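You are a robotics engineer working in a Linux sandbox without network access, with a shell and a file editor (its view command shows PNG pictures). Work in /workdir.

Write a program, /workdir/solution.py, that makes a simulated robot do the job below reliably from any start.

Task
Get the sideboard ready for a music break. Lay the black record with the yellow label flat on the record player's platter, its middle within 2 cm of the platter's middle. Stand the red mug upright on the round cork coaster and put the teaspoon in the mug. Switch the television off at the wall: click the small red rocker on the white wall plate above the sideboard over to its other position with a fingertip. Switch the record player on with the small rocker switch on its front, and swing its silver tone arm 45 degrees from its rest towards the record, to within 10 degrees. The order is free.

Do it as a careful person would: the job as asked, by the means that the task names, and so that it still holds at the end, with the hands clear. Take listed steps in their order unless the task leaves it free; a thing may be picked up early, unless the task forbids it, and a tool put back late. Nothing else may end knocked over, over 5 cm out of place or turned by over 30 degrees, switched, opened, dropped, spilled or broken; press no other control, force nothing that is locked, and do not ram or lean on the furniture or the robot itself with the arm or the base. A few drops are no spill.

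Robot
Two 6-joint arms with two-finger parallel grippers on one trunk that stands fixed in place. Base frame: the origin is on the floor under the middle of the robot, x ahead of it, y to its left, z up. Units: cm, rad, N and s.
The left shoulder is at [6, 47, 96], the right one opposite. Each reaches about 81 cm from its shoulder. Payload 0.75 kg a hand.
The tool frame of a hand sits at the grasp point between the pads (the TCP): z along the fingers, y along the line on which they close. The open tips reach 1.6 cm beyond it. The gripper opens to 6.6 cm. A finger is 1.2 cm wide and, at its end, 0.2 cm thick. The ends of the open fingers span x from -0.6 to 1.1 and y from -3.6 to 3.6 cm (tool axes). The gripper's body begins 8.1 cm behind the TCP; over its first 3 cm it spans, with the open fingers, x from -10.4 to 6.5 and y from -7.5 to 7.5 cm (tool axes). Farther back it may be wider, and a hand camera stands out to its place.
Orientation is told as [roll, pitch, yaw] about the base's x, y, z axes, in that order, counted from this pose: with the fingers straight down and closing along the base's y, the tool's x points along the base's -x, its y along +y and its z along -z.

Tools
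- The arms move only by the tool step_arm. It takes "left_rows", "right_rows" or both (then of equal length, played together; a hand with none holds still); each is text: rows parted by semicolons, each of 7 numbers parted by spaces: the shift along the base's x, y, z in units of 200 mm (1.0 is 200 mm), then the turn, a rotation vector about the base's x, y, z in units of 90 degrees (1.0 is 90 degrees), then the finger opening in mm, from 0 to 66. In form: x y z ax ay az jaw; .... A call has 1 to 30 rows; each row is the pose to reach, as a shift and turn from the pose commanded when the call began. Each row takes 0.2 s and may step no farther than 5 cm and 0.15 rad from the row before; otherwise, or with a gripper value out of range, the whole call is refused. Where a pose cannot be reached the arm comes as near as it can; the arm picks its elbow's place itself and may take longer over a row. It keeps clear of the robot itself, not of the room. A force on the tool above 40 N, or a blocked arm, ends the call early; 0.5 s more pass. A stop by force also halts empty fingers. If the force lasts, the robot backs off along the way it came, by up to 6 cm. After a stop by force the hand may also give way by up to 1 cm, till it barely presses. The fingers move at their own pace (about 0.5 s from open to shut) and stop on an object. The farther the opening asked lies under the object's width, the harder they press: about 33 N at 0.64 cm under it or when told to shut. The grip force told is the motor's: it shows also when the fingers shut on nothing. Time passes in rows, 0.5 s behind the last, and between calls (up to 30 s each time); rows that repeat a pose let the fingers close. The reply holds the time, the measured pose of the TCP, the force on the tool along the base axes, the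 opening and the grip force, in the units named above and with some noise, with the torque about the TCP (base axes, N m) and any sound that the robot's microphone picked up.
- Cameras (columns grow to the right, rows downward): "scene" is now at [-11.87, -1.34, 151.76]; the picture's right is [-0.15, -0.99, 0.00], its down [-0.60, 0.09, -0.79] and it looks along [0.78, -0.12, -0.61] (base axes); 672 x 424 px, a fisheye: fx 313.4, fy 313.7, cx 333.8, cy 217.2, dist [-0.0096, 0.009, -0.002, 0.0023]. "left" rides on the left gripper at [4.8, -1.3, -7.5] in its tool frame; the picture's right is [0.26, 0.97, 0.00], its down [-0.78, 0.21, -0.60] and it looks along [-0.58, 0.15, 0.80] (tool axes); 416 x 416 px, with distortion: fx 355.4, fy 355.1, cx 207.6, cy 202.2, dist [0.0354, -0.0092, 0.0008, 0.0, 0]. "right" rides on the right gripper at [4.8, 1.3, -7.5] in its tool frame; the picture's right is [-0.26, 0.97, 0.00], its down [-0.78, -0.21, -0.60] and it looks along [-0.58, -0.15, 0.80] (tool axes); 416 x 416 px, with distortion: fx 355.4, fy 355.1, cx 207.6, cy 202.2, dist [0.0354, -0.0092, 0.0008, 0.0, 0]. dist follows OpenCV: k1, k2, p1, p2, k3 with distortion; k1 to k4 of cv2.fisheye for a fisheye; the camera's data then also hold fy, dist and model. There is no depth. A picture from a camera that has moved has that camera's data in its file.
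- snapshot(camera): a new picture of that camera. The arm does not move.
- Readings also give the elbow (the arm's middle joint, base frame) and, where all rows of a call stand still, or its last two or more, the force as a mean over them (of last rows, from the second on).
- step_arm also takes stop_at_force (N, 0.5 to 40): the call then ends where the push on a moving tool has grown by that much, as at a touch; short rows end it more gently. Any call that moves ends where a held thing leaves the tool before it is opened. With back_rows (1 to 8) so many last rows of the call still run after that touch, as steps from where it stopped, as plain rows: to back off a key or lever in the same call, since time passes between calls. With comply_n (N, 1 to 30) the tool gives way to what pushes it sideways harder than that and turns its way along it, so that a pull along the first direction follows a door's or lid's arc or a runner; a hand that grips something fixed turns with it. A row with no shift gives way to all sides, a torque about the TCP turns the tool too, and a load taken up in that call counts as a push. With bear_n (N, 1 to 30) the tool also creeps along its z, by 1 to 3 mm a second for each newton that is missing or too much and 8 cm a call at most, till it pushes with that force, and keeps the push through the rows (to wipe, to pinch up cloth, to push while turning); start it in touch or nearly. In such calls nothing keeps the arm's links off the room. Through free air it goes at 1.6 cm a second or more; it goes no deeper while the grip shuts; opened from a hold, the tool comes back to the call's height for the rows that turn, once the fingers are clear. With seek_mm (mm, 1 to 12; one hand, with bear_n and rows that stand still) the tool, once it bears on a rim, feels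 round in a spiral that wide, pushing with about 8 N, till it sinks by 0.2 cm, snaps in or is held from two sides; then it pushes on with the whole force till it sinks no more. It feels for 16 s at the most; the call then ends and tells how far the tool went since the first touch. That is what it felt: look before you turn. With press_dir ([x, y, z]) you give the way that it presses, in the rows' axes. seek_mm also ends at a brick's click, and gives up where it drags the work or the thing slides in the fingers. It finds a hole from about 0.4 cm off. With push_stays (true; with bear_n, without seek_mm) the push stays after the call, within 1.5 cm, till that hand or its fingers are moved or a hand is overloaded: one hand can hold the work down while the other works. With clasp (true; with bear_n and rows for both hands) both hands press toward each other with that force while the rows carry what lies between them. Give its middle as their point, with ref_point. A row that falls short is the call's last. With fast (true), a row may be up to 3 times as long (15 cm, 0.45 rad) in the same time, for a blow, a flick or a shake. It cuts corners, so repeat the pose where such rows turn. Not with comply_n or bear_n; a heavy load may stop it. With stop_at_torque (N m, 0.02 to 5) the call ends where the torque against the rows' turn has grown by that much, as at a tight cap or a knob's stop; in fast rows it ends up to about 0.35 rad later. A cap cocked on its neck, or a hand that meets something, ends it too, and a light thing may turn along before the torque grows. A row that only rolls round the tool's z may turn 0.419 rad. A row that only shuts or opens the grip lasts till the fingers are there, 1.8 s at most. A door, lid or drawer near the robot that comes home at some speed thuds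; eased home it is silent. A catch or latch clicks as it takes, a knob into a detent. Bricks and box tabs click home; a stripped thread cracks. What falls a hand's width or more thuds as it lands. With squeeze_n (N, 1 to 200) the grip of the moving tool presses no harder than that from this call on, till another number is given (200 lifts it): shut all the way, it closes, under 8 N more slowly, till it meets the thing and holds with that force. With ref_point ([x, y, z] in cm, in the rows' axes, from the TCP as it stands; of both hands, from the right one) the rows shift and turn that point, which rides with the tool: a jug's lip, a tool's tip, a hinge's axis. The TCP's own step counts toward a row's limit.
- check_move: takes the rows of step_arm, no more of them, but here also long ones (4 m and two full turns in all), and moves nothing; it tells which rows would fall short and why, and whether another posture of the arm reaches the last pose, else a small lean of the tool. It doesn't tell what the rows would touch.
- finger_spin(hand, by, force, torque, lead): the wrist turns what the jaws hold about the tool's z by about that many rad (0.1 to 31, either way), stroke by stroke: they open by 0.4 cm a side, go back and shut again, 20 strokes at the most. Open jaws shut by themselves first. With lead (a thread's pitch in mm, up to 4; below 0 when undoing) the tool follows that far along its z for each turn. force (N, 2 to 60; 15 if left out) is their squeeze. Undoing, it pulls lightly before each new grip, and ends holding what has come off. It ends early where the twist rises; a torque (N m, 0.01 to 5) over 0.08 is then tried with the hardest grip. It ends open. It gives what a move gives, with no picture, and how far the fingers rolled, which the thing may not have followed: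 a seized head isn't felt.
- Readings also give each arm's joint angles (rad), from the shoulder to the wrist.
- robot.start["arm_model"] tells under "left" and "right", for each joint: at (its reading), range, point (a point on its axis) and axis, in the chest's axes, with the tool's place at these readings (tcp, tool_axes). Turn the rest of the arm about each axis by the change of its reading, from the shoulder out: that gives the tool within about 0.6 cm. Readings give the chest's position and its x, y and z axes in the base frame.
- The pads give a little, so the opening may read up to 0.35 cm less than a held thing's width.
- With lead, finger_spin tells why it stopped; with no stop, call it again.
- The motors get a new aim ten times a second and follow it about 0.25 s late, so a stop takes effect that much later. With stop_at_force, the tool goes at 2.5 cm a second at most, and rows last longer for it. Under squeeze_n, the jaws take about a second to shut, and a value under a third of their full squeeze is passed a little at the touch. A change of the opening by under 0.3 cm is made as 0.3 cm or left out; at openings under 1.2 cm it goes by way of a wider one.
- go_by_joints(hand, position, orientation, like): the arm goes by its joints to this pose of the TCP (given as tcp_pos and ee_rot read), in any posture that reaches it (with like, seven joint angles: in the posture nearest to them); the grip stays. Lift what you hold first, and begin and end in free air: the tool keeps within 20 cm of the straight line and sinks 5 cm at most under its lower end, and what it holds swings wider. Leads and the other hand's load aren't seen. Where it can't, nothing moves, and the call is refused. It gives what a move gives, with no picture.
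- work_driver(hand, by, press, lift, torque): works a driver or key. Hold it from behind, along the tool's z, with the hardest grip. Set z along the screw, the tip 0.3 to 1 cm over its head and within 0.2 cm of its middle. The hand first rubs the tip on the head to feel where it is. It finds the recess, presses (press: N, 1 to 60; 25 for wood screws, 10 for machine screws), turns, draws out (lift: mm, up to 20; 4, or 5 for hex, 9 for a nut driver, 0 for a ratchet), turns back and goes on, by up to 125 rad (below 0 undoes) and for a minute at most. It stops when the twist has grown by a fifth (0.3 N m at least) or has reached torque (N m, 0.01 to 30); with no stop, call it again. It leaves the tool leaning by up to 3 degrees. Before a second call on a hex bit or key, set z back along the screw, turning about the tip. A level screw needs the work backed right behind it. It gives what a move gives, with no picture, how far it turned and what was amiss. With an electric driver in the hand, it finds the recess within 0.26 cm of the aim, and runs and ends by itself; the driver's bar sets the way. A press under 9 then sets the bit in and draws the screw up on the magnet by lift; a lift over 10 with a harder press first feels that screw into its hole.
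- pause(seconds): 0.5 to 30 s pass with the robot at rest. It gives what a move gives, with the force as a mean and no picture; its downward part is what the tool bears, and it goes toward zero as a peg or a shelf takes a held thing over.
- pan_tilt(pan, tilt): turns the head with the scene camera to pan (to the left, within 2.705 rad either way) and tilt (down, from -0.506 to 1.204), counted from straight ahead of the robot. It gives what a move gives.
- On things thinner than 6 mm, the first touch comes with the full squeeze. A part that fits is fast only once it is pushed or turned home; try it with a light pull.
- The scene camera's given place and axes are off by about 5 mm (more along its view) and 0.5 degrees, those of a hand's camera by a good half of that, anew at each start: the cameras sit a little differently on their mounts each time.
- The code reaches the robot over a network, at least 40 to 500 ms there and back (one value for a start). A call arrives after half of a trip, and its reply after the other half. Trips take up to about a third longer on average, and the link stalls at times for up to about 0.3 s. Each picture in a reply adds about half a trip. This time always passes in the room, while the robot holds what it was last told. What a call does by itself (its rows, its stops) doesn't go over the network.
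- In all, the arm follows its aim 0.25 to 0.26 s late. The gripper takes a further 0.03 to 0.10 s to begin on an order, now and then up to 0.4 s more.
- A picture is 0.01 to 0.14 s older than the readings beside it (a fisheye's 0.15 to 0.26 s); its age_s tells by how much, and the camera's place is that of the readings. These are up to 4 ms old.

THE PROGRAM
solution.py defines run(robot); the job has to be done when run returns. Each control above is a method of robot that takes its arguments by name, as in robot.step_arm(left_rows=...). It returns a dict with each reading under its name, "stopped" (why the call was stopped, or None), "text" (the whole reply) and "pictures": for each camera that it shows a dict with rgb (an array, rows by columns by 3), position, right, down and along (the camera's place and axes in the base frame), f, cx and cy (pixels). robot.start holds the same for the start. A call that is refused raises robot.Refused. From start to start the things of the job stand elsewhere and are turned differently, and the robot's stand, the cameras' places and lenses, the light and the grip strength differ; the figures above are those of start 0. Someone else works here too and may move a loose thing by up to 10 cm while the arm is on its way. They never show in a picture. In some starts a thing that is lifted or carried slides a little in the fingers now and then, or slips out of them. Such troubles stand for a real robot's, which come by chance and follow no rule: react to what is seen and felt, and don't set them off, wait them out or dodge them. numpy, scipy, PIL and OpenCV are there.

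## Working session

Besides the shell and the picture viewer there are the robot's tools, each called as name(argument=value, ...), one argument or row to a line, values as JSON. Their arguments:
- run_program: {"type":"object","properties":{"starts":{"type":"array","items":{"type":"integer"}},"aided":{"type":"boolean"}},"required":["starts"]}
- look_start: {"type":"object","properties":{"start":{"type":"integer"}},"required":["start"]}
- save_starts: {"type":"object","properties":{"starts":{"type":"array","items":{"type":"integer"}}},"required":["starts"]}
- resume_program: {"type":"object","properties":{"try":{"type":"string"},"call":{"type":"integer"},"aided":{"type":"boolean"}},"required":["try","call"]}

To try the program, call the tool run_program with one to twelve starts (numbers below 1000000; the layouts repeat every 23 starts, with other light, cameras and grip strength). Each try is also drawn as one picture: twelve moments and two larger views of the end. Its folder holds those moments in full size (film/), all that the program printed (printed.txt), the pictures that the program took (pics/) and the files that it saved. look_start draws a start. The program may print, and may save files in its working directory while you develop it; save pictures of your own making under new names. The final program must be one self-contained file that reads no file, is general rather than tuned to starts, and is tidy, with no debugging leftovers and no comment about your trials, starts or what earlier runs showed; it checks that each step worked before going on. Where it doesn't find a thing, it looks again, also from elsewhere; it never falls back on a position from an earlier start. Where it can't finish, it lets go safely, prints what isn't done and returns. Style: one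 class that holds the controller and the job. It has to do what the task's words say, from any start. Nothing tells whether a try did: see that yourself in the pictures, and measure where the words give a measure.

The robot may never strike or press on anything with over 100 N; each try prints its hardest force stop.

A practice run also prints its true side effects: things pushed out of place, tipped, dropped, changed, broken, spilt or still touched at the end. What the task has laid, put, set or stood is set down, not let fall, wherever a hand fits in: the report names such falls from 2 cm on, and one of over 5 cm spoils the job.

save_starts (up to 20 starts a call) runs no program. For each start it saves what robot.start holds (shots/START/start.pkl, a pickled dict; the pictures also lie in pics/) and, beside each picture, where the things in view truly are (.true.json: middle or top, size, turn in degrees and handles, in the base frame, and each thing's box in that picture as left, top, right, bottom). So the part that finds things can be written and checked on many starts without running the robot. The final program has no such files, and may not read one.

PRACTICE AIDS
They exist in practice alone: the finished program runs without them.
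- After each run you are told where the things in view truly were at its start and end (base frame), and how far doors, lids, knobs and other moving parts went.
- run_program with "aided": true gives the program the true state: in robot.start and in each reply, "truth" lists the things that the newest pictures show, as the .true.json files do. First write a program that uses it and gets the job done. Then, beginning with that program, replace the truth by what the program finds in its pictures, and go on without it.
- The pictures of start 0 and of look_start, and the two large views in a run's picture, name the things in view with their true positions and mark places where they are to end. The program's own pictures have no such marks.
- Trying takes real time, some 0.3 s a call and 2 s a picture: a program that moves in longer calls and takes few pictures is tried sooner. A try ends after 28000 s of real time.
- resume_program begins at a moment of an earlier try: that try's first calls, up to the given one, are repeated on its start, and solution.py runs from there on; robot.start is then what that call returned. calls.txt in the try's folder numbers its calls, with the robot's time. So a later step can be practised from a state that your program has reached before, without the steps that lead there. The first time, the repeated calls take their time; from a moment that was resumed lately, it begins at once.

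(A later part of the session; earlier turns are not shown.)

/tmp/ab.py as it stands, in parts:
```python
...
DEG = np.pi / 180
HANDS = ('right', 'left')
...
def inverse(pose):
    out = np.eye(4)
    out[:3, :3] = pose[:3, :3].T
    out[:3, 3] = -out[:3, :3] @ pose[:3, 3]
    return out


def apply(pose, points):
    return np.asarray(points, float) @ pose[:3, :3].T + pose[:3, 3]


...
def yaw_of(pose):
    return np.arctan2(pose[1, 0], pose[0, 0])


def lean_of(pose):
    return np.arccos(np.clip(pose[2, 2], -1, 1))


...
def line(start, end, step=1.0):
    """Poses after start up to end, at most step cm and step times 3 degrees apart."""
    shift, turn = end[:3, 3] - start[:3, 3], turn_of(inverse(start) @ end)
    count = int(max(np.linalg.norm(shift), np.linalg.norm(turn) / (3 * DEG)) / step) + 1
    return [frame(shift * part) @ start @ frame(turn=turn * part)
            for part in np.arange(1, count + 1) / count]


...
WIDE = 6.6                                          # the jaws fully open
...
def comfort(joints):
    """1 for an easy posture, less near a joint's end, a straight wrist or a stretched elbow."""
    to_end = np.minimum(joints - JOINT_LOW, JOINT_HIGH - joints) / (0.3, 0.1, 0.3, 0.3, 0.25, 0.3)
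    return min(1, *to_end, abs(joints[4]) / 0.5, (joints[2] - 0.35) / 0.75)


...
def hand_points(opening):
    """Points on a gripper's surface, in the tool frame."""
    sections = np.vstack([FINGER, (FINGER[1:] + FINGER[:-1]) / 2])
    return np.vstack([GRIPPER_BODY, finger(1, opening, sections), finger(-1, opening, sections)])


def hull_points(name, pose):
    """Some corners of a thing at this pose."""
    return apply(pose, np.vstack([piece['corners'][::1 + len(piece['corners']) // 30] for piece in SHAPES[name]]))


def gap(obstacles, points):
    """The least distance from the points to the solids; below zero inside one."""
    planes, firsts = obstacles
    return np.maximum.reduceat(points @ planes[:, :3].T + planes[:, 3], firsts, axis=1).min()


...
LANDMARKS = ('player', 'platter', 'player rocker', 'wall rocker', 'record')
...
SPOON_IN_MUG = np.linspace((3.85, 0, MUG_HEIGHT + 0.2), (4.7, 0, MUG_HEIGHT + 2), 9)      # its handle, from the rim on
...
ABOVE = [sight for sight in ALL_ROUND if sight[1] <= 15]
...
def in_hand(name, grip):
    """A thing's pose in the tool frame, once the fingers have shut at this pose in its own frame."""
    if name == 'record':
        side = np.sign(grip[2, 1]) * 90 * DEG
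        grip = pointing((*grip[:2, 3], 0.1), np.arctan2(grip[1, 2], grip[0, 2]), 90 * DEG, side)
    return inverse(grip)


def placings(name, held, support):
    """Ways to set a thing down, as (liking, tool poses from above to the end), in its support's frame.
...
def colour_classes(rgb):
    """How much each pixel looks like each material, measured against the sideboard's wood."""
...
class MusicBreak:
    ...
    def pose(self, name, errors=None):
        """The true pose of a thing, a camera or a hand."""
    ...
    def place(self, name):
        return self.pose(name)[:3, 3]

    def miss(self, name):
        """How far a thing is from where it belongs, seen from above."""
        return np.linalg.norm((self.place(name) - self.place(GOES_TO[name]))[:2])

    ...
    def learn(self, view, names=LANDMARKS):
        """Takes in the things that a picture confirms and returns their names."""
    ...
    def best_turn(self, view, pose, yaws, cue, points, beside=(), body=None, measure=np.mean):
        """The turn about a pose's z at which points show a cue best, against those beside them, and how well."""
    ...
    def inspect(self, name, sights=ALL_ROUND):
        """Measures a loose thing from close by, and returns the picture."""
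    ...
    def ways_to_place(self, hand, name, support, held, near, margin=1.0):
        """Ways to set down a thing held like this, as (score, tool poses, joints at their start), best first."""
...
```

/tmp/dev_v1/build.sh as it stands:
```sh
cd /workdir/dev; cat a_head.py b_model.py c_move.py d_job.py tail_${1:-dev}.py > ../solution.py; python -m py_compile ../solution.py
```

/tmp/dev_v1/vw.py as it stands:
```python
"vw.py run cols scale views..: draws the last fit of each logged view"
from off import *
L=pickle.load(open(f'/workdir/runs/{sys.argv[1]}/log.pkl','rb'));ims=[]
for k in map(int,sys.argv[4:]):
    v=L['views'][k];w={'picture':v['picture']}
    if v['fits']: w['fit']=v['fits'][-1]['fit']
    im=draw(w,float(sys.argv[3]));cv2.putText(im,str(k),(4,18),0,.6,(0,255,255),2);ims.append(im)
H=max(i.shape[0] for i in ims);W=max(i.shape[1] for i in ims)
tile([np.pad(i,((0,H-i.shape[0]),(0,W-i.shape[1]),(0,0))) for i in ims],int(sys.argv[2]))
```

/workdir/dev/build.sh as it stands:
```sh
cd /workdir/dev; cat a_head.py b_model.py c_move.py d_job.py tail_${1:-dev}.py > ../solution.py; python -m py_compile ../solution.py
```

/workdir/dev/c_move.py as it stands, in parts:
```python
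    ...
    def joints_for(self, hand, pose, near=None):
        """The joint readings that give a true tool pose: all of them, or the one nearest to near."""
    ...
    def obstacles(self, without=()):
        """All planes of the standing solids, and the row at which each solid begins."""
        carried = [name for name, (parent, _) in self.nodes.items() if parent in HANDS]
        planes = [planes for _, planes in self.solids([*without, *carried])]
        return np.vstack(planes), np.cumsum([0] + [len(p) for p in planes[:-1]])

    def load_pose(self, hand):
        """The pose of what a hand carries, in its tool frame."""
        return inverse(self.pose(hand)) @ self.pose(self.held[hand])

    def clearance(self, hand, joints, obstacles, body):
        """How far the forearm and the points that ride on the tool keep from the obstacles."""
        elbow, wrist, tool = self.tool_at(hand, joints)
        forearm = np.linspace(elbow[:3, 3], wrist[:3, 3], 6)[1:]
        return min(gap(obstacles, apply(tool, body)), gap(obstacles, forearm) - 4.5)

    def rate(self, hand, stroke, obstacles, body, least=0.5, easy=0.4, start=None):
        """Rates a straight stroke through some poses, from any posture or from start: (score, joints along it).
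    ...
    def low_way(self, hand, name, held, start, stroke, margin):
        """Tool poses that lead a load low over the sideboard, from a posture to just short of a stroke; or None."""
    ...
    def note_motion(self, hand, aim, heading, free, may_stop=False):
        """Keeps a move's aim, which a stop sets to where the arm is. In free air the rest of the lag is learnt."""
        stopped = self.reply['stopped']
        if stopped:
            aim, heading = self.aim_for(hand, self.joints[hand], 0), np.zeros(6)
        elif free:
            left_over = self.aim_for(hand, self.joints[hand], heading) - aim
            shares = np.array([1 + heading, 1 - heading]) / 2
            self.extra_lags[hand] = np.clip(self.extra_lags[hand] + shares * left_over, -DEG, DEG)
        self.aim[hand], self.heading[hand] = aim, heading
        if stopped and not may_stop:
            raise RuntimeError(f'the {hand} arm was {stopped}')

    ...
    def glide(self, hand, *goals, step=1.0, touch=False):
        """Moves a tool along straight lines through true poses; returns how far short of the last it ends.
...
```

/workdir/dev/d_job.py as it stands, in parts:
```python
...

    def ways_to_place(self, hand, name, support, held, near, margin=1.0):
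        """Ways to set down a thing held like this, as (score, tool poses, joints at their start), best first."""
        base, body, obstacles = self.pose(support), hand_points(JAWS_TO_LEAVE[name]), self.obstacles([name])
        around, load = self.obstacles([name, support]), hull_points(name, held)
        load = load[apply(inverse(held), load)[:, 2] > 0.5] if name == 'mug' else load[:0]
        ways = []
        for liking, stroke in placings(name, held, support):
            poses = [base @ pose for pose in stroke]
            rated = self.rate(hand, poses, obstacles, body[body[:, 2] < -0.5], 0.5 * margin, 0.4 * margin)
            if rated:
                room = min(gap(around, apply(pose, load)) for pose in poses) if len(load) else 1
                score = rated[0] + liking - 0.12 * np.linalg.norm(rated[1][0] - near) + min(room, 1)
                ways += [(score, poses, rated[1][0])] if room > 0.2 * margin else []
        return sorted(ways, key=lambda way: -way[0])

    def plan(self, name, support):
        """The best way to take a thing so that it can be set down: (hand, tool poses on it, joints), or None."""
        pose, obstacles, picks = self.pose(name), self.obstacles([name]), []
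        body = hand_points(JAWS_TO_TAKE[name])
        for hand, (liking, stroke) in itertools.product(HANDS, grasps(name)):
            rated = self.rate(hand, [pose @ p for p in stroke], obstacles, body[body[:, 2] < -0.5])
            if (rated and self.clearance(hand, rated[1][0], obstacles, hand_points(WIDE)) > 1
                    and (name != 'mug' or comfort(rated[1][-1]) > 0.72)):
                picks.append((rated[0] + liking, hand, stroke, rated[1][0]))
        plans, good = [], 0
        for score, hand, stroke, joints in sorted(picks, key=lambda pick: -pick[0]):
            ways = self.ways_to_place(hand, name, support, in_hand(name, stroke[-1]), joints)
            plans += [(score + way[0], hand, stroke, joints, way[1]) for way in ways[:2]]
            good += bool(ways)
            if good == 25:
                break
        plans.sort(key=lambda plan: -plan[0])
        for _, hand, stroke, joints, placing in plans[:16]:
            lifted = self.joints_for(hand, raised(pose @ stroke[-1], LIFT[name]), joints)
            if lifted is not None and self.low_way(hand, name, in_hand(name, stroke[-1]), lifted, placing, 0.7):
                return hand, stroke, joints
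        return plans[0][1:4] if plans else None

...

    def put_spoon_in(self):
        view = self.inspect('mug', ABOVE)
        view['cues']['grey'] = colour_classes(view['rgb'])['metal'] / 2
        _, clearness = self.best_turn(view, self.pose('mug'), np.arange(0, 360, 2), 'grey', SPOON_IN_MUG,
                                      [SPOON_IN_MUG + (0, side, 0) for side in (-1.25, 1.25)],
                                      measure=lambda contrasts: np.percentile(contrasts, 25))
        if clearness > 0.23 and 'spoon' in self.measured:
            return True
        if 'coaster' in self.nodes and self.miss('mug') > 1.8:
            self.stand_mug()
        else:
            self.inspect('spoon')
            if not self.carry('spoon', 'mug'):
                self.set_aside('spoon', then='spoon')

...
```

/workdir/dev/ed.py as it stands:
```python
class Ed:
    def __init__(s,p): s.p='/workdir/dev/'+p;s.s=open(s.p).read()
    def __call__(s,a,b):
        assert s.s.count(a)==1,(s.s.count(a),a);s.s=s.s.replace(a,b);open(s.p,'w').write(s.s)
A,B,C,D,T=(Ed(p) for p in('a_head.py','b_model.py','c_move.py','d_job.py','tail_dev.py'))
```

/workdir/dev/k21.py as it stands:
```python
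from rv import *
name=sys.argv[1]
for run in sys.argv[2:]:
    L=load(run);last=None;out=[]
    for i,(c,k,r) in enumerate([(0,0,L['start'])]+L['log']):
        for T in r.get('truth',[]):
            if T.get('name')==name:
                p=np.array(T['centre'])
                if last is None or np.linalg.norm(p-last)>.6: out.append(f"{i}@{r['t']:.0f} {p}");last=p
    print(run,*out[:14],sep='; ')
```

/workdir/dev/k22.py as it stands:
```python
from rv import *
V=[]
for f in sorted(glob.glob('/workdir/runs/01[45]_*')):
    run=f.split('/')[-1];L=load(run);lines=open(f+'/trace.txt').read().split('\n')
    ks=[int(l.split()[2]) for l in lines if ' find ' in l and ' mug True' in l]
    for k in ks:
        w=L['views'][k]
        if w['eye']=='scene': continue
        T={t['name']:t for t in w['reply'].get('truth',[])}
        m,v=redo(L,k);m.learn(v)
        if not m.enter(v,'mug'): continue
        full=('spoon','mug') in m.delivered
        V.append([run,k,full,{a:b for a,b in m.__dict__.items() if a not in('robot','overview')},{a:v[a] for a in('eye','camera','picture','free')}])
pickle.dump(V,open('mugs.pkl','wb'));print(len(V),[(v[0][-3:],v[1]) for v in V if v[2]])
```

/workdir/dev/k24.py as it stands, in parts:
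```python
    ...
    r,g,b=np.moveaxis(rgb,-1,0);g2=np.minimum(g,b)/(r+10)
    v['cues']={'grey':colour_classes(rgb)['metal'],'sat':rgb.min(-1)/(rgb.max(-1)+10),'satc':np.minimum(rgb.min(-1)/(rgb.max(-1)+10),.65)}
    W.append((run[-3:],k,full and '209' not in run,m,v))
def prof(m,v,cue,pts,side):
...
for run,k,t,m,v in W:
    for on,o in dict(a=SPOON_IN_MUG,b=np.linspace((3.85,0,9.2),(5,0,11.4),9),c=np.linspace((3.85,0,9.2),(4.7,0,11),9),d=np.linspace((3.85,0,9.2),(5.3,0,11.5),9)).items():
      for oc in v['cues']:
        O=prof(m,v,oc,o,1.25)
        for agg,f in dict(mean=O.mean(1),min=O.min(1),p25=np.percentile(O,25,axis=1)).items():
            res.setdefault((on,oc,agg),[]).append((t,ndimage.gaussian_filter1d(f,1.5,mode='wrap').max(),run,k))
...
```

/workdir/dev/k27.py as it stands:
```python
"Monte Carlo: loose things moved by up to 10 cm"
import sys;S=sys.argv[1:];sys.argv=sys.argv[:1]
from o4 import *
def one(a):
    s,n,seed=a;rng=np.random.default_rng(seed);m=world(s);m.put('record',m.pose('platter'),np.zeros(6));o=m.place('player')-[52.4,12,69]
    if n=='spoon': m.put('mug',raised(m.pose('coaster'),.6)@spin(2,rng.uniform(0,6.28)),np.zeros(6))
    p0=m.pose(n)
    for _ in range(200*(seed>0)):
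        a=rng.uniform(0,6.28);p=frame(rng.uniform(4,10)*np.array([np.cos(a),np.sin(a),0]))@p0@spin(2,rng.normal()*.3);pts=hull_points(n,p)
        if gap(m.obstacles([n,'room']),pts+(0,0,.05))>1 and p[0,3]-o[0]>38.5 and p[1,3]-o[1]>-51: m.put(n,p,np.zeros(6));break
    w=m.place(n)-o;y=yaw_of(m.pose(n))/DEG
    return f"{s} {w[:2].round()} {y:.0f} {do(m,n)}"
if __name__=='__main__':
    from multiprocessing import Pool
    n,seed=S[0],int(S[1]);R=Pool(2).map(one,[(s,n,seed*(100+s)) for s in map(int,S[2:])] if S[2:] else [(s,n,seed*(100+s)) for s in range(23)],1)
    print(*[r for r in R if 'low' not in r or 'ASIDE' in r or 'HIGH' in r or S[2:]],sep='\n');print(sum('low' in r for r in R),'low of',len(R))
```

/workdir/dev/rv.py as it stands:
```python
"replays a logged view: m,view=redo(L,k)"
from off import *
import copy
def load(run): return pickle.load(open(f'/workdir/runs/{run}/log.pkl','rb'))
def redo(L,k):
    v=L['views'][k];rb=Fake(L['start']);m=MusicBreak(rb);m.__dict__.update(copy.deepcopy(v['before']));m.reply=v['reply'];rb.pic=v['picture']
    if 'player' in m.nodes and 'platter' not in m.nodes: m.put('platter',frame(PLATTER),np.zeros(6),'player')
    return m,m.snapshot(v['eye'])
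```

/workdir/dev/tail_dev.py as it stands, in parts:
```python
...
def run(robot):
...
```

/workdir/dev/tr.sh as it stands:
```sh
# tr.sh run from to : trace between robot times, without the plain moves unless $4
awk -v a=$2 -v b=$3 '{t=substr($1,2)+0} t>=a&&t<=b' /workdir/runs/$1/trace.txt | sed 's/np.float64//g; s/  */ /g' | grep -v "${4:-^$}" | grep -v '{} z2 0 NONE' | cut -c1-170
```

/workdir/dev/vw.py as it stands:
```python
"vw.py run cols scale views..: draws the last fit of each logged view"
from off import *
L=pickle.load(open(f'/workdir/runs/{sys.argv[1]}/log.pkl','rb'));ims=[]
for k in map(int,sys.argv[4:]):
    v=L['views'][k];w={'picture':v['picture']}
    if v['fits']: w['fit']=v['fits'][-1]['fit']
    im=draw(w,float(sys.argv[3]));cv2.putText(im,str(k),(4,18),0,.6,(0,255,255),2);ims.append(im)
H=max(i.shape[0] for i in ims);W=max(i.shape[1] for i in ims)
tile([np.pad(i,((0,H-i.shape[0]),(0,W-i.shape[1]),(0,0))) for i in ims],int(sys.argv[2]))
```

```bash
cd /workdir/dev; grep -n '>> \(pick\|set_\|press\|swing\|push\|search\)\|!!\|limit' ../runs/016_start201/trace.txt | cut -c1-110 | sed 's/RuntimeError//'; echo; t=$(grep -m1 "cannot follow" ../runs/016_start201/trace.txt | cut -d']' -f1 | tr -d '['); sh tr.sh 016_start201 $((t-14)) $((t+8)) 'view'
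```

```text
1:[0] >> search player wall plate record radio
37:[38] >> pick record right
54:[54] >> set_down record platter right
80:[82] >> push_record
109:[107] >> pick mug right
112:[114] !! ('the mug is no longer where it was')
120:[118] >> pick mug right
134:[135] >> set_down mug coaster right
179:[169] >> pick spoon right
193:[185] >> set_down spoon mug right
194:[185] !! ('the right arm cannot follow its line')
217:[205] >> pick spoon right
226:[222]   79 step r [ 44.35 -12.64  71.01] jaw 1.08 F [3.2, 3.5, -1.5] stopped in row 1 (right hand): the fo
233:[225] >> set_down spoon mug right
234:[225] !! ('the right arm cannot follow its line')
255:[242] >> pick spoon right
263:[259]   92 step r [ 44.47 -12.62  70.98] jaw 1.92 F [-1.5, -2.7, 0.5] stopped in row 1 (right hand): the f
270:[262] >> set_down spoon mug right
271:[262] !! ('the right arm cannot follow its line')
294:[278] >> pick spoon right
308:[293] >> set_down spoon mug right
309:[293] !! ('the right arm cannot follow its line')
332:[308] >> pick spoon right
346:[325] >> set_down spoon mug right
347:[325] !! ('the right arm cannot follow its line')
370:[344] >> pick spoon right
385:[364] >> set_down spoon mug right
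425:[410] >> press_rocker wall rocker -1.0
490:[463] >> swing_tone_arm 0.008726646259971648
522:[490] >> press_rocker player rocker 1.0

[177] 61 go_b r [ 43.29 -12.61 75.41] jaw 6.59 F [3.5, 3.9, 3.9] 
[179] 62 step r [ 43.18 -12.6 75.32] jaw 3.19 F [0.7, 0.8, 3.6] 
[181] 63 step r [ 43.86 -13.27 72.04] jaw 3.19 F [-10.5, -11.0, 6.1] 
[181] glide err [-0.1 -0.14 -0.02] rot 0.5
[182] 64 step r [ 44.08 -13.19 70.97] jaw 3.08 F [-11.3, -12.0, 14.4] 
[182] glide err [ 0.12 -0.06 0.4 ] rot 0.3
[183] 65 step r [ 44.13 -13.09 70.97] jaw 1.08 F [-10.6, -10.9, 12.7] 
[185] 66 step r [ 44. -13.02 73.55] jaw 1.08 F [13.5, 13.2, -10.0] 
[185] glide err [ 0.04 0.11 -0.02] rot 0.1
[185] >> holds right
[185] << holds True
[185] >> set_down spoon mug right
[185] !! RuntimeError('the right arm cannot follow its line')
[185] >> holds right
[185] << holds True
[189] 67 step r [ 44.14 -12.91 71. ] jaw 1.08 F [-12.4, -13.2, 15.6] 
[189] glide err [0.18 0.22 0.43] rot 0.7
[192] 68 step r [ 44.19 -12.88 71.02] jaw 2.58 F [-0.6, -1.8, 1.3] 
```

```bash
cd /workdir/dev && t=$(grep -m1 "no longer" ../runs/016_start210/trace.txt | cut -d']' -f1 | tr -d '['); sh tr.sh 016_start210 $((t-1)) $((t+100)) 'go_b\|step\|glide\|view' | head -40; python k21.py teaspoon 016_start210;  t=$(grep -m1 "no way" ../runs/016_start209/trace.txt | cut -d']' -f1 | tr -d '['); sh tr.sh 016_start209 $((t-12)) $((t+8)) 
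```

```text
[148] !! RuntimeError('the spoon is no longer where it was')
[148] >> put_spoon_in
[148] >> inspect mug
[151] find 26 mug True score 0.40 [ 52.93 -11.2 69.6 ] 0
[151] turn 26 red 345.0 0.19
[151] turn 26 grey 180.0 0.08
[151] >> inspect spoon
[154] find 27 spoon True score 0.85 [ 47.98 -30.22 69. ] 17
[154] >> pick spoon right
[168] >> holds right
[168] << holds True
[168] >> set_down spoon mug right
[183] >> holds right
[183] << holds True
[199] >> put_spoon_in
[199] >> inspect mug
[201] find 32 mug True score 0.55 [ 52.69 -11.03 69.6 ] 0
[201] turn 32 red 340.0 0.23
[201] turn 32 grey 200.0 0.02
[201] >> inspect spoon
[201] >> search spoon
[204] 72 pan_ r [ 52.42 -17.71 96.86] jaw 6.6 F [3.7, 0.3, -8.0] 
[206] find 33 spoon True score 0.28 [ 43.5 -61. 69. ] 120
[210] find 34 spoon False score 0.15
[210] >> search spoon
[213] 75 pan_ r [ 35.2 -56.26 87.83] jaw 6.6 F [-0.3, 0.0, 5.9] 
[215] find 35 spoon True score 0.28 [ 43.5 -61. 69. ] 120
[218] find 36 spoon False score 0.13
[218] >> search spoon
[222] 78 pan_ r [ 33.99 -60.92 87.74] jaw 6.6 F [1.0, 0.8, 6.1] 
[224] find 37 spoon True score 0.24 [ 38.5 -56.5 69. ] -38
[227] find 38 spoon False score 0.13
[227] >> search spoon
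[231] 81 pan_ r [ 34.75 -53.15 89.42] jaw 6.6 F [0.5, 0.3, 5.8] 
[233] find 39 spoon True score 0.24 [ 59.5 -32.5 69. ] 75
[237] find 40 spoon False score 0.17
[237] >> search spoon
[240] 84 pan_ r [ 51.42 -27.72 87.9 ] jaw 6.6 F [-11.9, -6.5, 2.1] 
[242] find 41 spoon False score 0.00
[245] 86 pan_ r [ 30.58 -56.77 111.3 ] jaw 6.6 F [8.3, -2.0, 5.6] 
016_start210; 0@0 [ 44.8 -25.1  69.3]; 52@148 [ 46.3 -28.6  69.4]; 53@151 [ 47.1 -30.4  69.3]; 60@168 [ 46.8 -30.6  71.8]; 61@177 [ 49.7 -17.6  79. ]; 62@182 [ 52.9 -18.1  88.3]; 64@188 [ 52.3 -10.8  80.8]; 65@190 [ 52.6 -10.6  81.5]; 67@194 [ 52.5 -11.3  76.5]; 68@195 [52.1 -9.9 76. ]
[107] 38 go_b r [ 40.85 -24.52 89.61] jaw 6.59 F [-8.6, -9.2, 2.2] 
[108] 39 go_b r [ 40.85 -24.51 83.65] jaw 6.59 F [1.8, 3.3, 4.8] 
[108] view 19 right {'mug': 0.91} z2 0 ok
[109] 40 step r [ 40.85 -24.61 83.37] jaw 3.58 F [-2.9, -4.2, 2.5] 
[111] 41 step r [ 41.93 -25.54 80.37] jaw 3.58 F [1.3, 3.0, 5.0] 
[111] glide err [-0.09 -0.06 -0. ] rot 0.3
[113] 42 step r [ 42.41 -25.82 77.34] jaw 3.58 F [-7.9, -7.6, 5.7] 
[113] glide err [-0.04 0.02 -0.02] rot 0.1
[114] 43 step r [ 42.55 -25.82 77.28] jaw 0.45 F [-7.9, -8.4, 6.6] 
[116] 44 step r [ 42.35 -25.83 80.01] jaw 0.45 F [10.9, 9.5, -12.1] 
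[116] glide err [-0.1 0.01 -0.35] rot 0.5
[116] >> holds right
[116] view 20 right {'mug': 1.0} z2 2 ok
[116] << holds True
[116] >> set_down mug free spot right
[116] !! RuntimeError('there is no way to set the mug down')
[116] >> holds right
[116] view 21 right {'mug': 1.0} z2 0 ok
[116] << holds True
[119] 45 step r [ 42.35 -25.98 77.32] jaw 0.45 F [-10.6, -8.4, 8.9] 
[119] glide err [-0.1 -0.14 -0.04] rot 0.5
[121] 46 step r [ 42.38 -25.94 77.3 ] jaw 3.46 F [0.4, 2.1, 0.5] 
[124] 47 step r [ 41.11 -24.75 85.17] jaw 3.46 F [-0.5, -3.1, -9.2] 
[124] glide err [0.02 0.11 0.38] rot 0.4
```

```bash
cd /workdir/dev && export OMP_NUM_THREADS=1 OPENBLAS_NUM_THREADS=1 && sh tr.sh 016_start201 184 186 'zzz' | grep view; cat > k28.py <<'E'
from rv import *
L=load(sys.argv[1]);m,v=redo(L,int(sys.argv[2]));h=v['eye'];n=m.held[h];m.learn(v,LANDMARKS+(n,));held=m.load_pose(h)
ways=m.ways_to_place(h,n,sys.argv[3],held,m.joints[h],.4);print(len(ways))
for w in ways[:12]:
    way=m.low_way(h,n,held,m.joints[h],w[1],.4)
    if way: break
q=m.joints[h];last=m.pose(h)
for g in way:
    for p in line(last,g):
        q2=m.joints_for(h,p,q)
        if q2 is None or abs(q2-q).max()>.8: print('BAD',q,q2)
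        q=q2
    print(q,round(comfort(q),2));last=g
E
python k28.py 016_start201 $(sh tr.sh 016_start201 184 186 'zzz' | grep -m1 view | cut -d' ' -f3) mug; python vw.py 016_start210 2 1 26 32
```

```text
[185] view 32 right {'spoon': 0.96} z2 0 ok
[185] view 33 right {'spoon': 0.96} z2 0 ok
21
[ 0.72  0.96  1.04  0.01  1.15 -1.34] 0.92
[ 0.61  0.99  0.94  0.25  1.11 -1.14] 0.79
[ 0.54  0.87  1.17  0.47  0.79 -1.01] 1
[ 0.53  0.73  1.51  0.91  0.31 -1.14] 0.62
BAD [ 0.58  0.68  1.67  2.62  0.12 -2.68] [ 0.6   0.68  1.7  -0.1  -0.14  0.08]
[ 0.64  0.68  1.76  0.42 -0.29 -0.31] 0.58
[ 0.84  0.78  1.74  1.03 -0.82 -0.54] 1
[ 0.85  0.8   1.7   1.06 -0.82 -0.57] 1
[ 0.85  0.81  1.68  1.07 -0.81 -0.58] 1
[ 0.84  0.82  1.66  1.07 -0.8  -0.6 ] 1
[ 0.83  0.82  1.64  1.07 -0.79 -0.6 ] 1
[ 0.83  0.81  1.64  1.08 -0.78 -0.62] 1
[ 0.82  0.79  1.64  1.09 -0.77 -0.65] 1
[ 0.82  0.76  1.64  1.11 -0.76 -0.68] 1
[ 0.81  0.74  1.64  1.13 -0.74 -0.71] 1
[ 0.81  0.72  1.63  1.15 -0.73 -0.74] 1
[ 0.81  0.7   1.63  1.18 -0.72 -0.78] 1
[ 0.8   0.68  1.62  1.2  -0.71 -0.82] 1
[ 0.8   0.66  1.61  1.23 -0.7  -0.85] 1
[ 0.8   0.64  1.6   1.26 -0.68 -0.89] 1
[ 0.79  0.62  1.59  1.29 -0.67 -0.94] 1
```

View /workdir/dev/s.png

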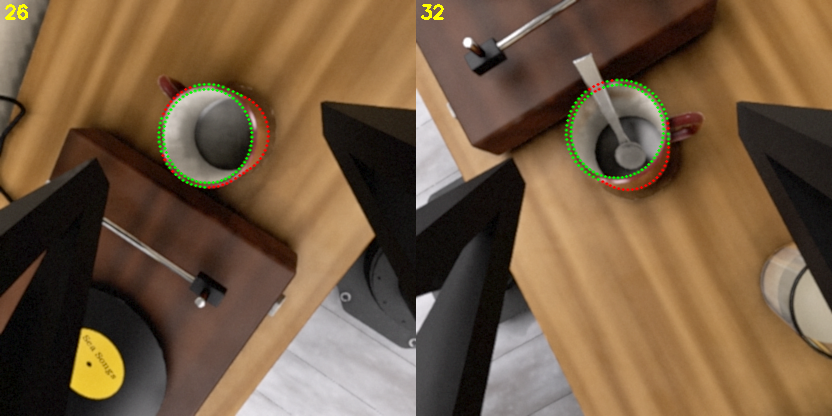

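```bash
cd /workdir/dev && export OMP_NUM_THREADS=1 OPENBLAS_NUM_THREADS=1 && python - <<'E'
from ed import *
A("(joints[2] - 0.35) / 0.75)", "(joints[2] - 0.2) / 0.85)")
D("comfort(rated[1][-1]) > 0.72)","rated[1][-1][2] > BENT_ELBOW)")
A("WIDE = 6.6 ","BENT_ELBOW = 0.9                                    # with a straighter one, lifting the mug reads as an overload\nWIDE = 6.6 ")
C("if joints is None or abs(joints - path[-1]).max() > 0.9:","if joints is None or abs(joints - path[-1]).max() > 0.9 or joints[4] * path[-1][4] < 0:")
D('''        for (liking, stroke, tag), hand in itertools.product(options, HANDS):
            entry = self.rate(hand, stroke, obstacles, body[body[:, 2] < -1])
            if entry and self.clearance(hand, entry[1][0], obstacles, hand_points(WIDE)) > 1:
                rated.append((entry[0] + liking, hand, tag, entry[1][0]))
''','''        for easy in (0.4, 0.25):
            for (liking, stroke, tag), hand in itertools.product(options, () if rated else HANDS):
                entry = self.rate(hand, stroke, obstacles, body[body[:, 2] < -1], easy=easy)
                if entry and self.clearance(hand, entry[1][0], obstacles, hand_points(WIDE)) > 1:
                    rated.append((entry[0] + liking, hand, tag, entry[1][0]))
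''')
D('''        if self.glide(hand, grip, step=0.6) > 0.9:
            raise RuntimeError(f'something is in the way at the {name}')
''','''        if self.glide(hand, grip, step=0.6, touch=True) > 0.9:
            raise RuntimeError(f'something is in the way at the {name}')
        self.glide(hand, self.pose(hand), touch=True)           # eases the fingertips off what they touch
''')
E
sed -i "s#'/workdir/runs/01\[45\]_\*'#'/workdir/runs/01[456]_*'#; s#full=('spoon','mug') in m.delivered#full=('spoon','mug') in m.delivered if hasattr(m,'delivered') else ('spoon' in m.measured and 'spoon' not in m.nodes) or k>50#" k22.py && python k22.py | cut -c1-20 && python - <<'E'
s=open('/workdir/dev/k24.py').read()
s=s.replace("v['cues']={'grey':colour_classes(rgb)['metal'],'sat':rgb.min(-1)/(rgb.max(-1)+10),'satc':np.minimum(rgb.min(-1)/(rgb.max(-1)+10),.65)}","K=colour_classes(rgb);v['cues']={'grey':K['metal'],'gb':K['metal']*(1-K['brown']),'gbb':K['metal']*(1-K['brown'])*(1-K['black'])}")
s=s.replace("full and '209' not in run","full and '015_start209' not in run").replace("run[-3:],k","run[1:3]+'_'+run[-3:],k")
s=s.replace("dict(a=SPOON_IN_MUG,b=np.linspace((3.85,0,9.2),(5,0,11.4),9),c=np.linspace((3.85,0,9.2),(4.7,0,11),9),d=np.linspace((3.85,0,9.2),(5.3,0,11.5),9))","dict(c=SPOON_IN_MUG)").replace("dict(mean=O.mean(1),min=O.min(1),p25=np.percentile(O,25,axis=1))","dict(p25=np.percentile(O,25,axis=1),p35=np.percentile(O,35,axis=1))")
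open('/workdir/dev/k24.py','w').write(s)
E
python k24.py | tr -d "'"; python - <<'E'
from rv import *
L=load('016_start209');m,v=redo(L,20);h=v['eye'];n=m.held[h];m.learn(v,LANDMARKS+(n,));held=m.load_pose(h)
print(m.place('free spot'),yaw_of(m.pose('free spot'))/DEG,lean_of(m.pose('mug'))/DEG,held[:3,3])
body=hand_points(3.4);ob=m.obstacles([n]);around,load=m.obstacles([n,'free spot']),hull_points(n,held);load=load[apply(inverse(held),load)[:,2]>.5]
for l,s in placings(n,held,'free spot'):
    P=[m.pose('free spot')@p for p in s];print(m.joints_for(h,P[0]),m.joints_for(h,P[-1]),min(gap(around,apply(p,load)) for p in P),min(gap(ob,apply(p,body[body[:,2]<-.5])) for p in P))
E
```

```text
140 [('119', 30), ('
-0.50 (c, gbb, p35) [(0.01, 16_201, 54), (0.33, 16_201, 67), (0.66, 16_201, 66), (0.95, 16_210, 51)] | [(0.36, 15_206, 36), (0.41, 15_201, 36), (0.48, 15_209, 85)]
-0.42 (c, grey, p35) [(0.01, 16_201, 54), (0.63, 16_210, 32), (0.64, 16_210, 56), (0.95, 16_201, 61)] | [(0.36, 15_206, 36), (0.37, 14_136, 23), (0.41, 15_201, 36)]
-0.42 (c, gb, p35) [(0.01, 16_201, 54), (0.85, 14_119, 30), (0.86, 16_201, 66), (0.95, 15_202, 30)] | [(0.36, 15_211, 23), (0.36, 15_206, 36), (0.41, 15_201, 36)]
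-0.31 (c, gbb, p25) [(0.00, 16_201, 54), (0.14, 16_201, 67), (0.24, 15_210, 38), (0.91, 16_201, 61)] | [(0.21, 16_201, 21), (0.24, 15_205, 18), (0.28, 15_206, 36)]
-0.30 (c, grey, p25) [(0.00, 16_201, 54), (0.02, 16_210, 32), (0.29, 16_210, 56), (0.93, 15_210, 30)] | [(0.20, 16_201, 21), (0.21, 15_205, 18), (0.28, 15_206, 36)]
-0.30 (c, gb, p25) [(0.00, 16_201, 54), (0.80, 16_210, 32), (0.82, 16_201, 66), (0.94, 15_203, 34)] | [(0.21, 16_201, 21), (0.24, 15_205, 18), (0.28, 15_206, 36)]
[40.88  8.41 69.  ] 0.0 4.061149850967587 [ 4.46 -4.17  6.83]
[] [] 0.6999999999995481 6.8370577099021865
[] [] 0.6999999999995481 6.755530440216667
[array([ 0.86,  1.17,  0.59,  0.57,  1.36, -1.43]), array([ 0.86,  1.17,  0.59, -2.57, -1.33,  1.71])] [array([ 0.86,  1.21,  0.58,  0.57,  1.32, -1.46]), array([ 0.86,  1.21,  0.58, -2.57, -1.29,  1.68])] 0.6999999999995481 6.922953866345221
```

```bash
cd /workdir/dev && export OMP_NUM_THREADS=1 OPENBLAS_NUM_THREADS=1 && python - <<'E'
from ed import *
s=D.s;a=s.index("    def put_spoon_in(");b=s.index("        if 'coaster' in self.nodes and self.miss('mug') > 1.8")
D(s[a:b],'''    def spoon_shows(self):
        """Measures the mug from above, and tells whether a grey handle stands out over its rim."""
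        view = self.inspect('mug', ABOVE)
        classes = colour_classes(view['rgb'])
        view['cues']['grey'] = classes['metal'] * (1 - classes['brown']) / 2
        _, clearness = self.best_turn(view, self.pose('mug'), np.arange(0, 360, 2), 'grey', SPOON_IN_MUG,
                                      [SPOON_IN_MUG + (0, side, 0) for side in (-1.25, 1.25)],
                                      measure=lambda contrasts: np.percentile(contrasts, 25))
        return clearness > 0.25

    def put_spoon_in(self):
        if 'spoon' in self.nodes:
            self.inspect('mug', ABOVE)
        elif self.spoon_shows() or self.spoon_shows():
            return True
''')
D("ways = self.ways_to_place(hand, name, support, in_hand(name, stroke[-1]), joints)","ways = self.ways_to_place(hand, name, support, in_hand(name, stroke[-1]), joints, margin)")
D("held, near, margin=1.0):","held, near, margin):")
D("        plans, good = [], 0\n","        plans, good, margin = [], 0, 1.3 if support == 'free spot' else 1.0\n")
E
python k27.py mug 0 2 ; python k27.py spoon 0 2 17; python o4.py 0 1 2 6 17 | cut -c1-330; python o4.py 2 17 6 21
```

```text
2 [ 40. -49.] -176 ASIDE 1 [40.  8. 69.] mug r az-41 t46>az125 t46 2.2 q1.9,0.9 low 1s + mug l az-100 t34>az-60 t34 2.9 q1.8,0.9 low 5s
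1 low of 1
2 [ 44. -27.] 113 ASIDE 1 [40.  0. 69.] spo r az113 t0>az10 t0 2.7 q1.2,1.0 low 1s + spo l az10 t24>az-56 t48 2.2 q1.1,1.0 low 5s
17 [ 46. -21.] -38 spo r az-38 t24>az49 t48 2.8 q1.4,0.9 low 6s
2 low of 2
0 | wall 10 [(10.9, 'r', 'az0 t75 x1.0 y0.0 like 9.3'), (11.1, 'r', 'az-15 t75 x1.0 y0.0 like 9.3')] | tone 40 [(2.0, 'l', (-60, 15, 0)), (2.0, 'l', (-45, 15, 0))] | play 58 [(6.7, 'l', 'az0 t35 x-0.6 y0.0 like 5.4'), (6.7, 'r', 'az0 t35 x-0.6 y0.0 like 5.4')]
1 | wall 10 [(10.6, 'r', 'az0 t75 x1.0 y0.0 like 9.3'), (10.9, 'r', 'az-15 t75 x1.0 y0.0 like 9.3')] | tone 21 [(1.6, 'l', (-45, 30, 0)), (1.7, 'l', (-75, 45, 0))] | play 108 [(10.6, 'r', 'az0 t45 x-0.7 y0.0 like 9.0'), (10.6, 'r', 'az0 t45 x0.7 y0.0 like 9.0')]
2 | wall 2 [(10.2, 'r', 'az15 t75 x-1.0 y0.0 like 9.3'), (10.6, 'r', 'az15 t75 x1.0 y0.0 like 9.3')] | tone 68 [(2.1, 'l', (-30, 15, 0)), (2.1, 'l', (-15, 15, 0))] | play 50 [(6.1, 'l', 'az0 t38 x-0.0 y0.6 like 5.2'), (6.6, 'l', 'az0 t35 x-0.6 y0.0 like 5.4')]
6 | wall 8 [(10.3, 'r', 'az0 t75 x1.0 y0.0 like 9.3'), (10.4, 'r', 'az30 t75 x1.0 y0.0 like 9.2')] | tone 26 [(1.9, 'l', (-45, 30, 0)), (1.9, 'l', (-30, 30, 0))] | play 108 [(10.6, 'r', 'az0 t45 x-0.7 y0.0 like 9.0'), (10.6, 'r', 'az0 t45 x0.7 y0.0 like 9.0')]
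17 | wall 9 [(11.0, 'r', 'az0 t75 x-1.0 y0.0 like 9.3'), (11.0, 'r', 'az0 t75 x1.0 y0.0 like 9.3')] | tone 49 [(2.1, 'l', (-30, 15, 0)), (2.1, 'l', (-15, 15, 0))] | play 71 [(6.6, 'l', 'az0 t35 x-0.6 y0.0 like 5.4'), (6.6, 'r', 'az0 t35 x-0.6 y0.0 like 5.4')]
2 | rec l az-40 t78>az-10 t64 0.9 q1.2,2.6 short 1.5 7s | ASIDE 1 [40.  8. 69.] mug r az-41 t46>az125 t46 2.2 q1.9,0.9 low 1s + mug l az-100 t34>az-60 t34 2.9 q1.8,0.9 low 6s | ASIDE 1 [40.  0. 69.] spo r az113 t0>az10 t0 2.7 q1.2,1.0 low 1s + spo l az10 t12>az0 t60 2.4 q1.1,1.0 low 3s
17 | rec r az-30 t83>az40 t58 -0.3 q1.6,1.1 short 3.5 2s | mug r az-57 t34>az30 t34 2.8 q1.9,0.9 low 6s | spo r az-38 t24>az45 t48 2.6 q1.4,1.0 low 7s
6 | rec r az-30 t83>az35 t58 0.2 q1.6,1.2 short 3.5 3s | mug r az17 t10>az60 t10 2.9 q2.0,0.9 low 4s | spo r az93 t12>az-15 t60 2.8 q1.8,1.3 low 8s
21 | rec r az-20 t83>az40 t58 -0.2 q1.8,1.1 short 3.5 3s | mug r az-32 t10>az60 t10 2.6 q2.1,0.8 low 4s | spo r az-47 t24>az60 t48 3.0 q1.6,1.3 low 7s
```

```bash
cd /workdir/dev
sh build.sh
```

```text
(no output)
```

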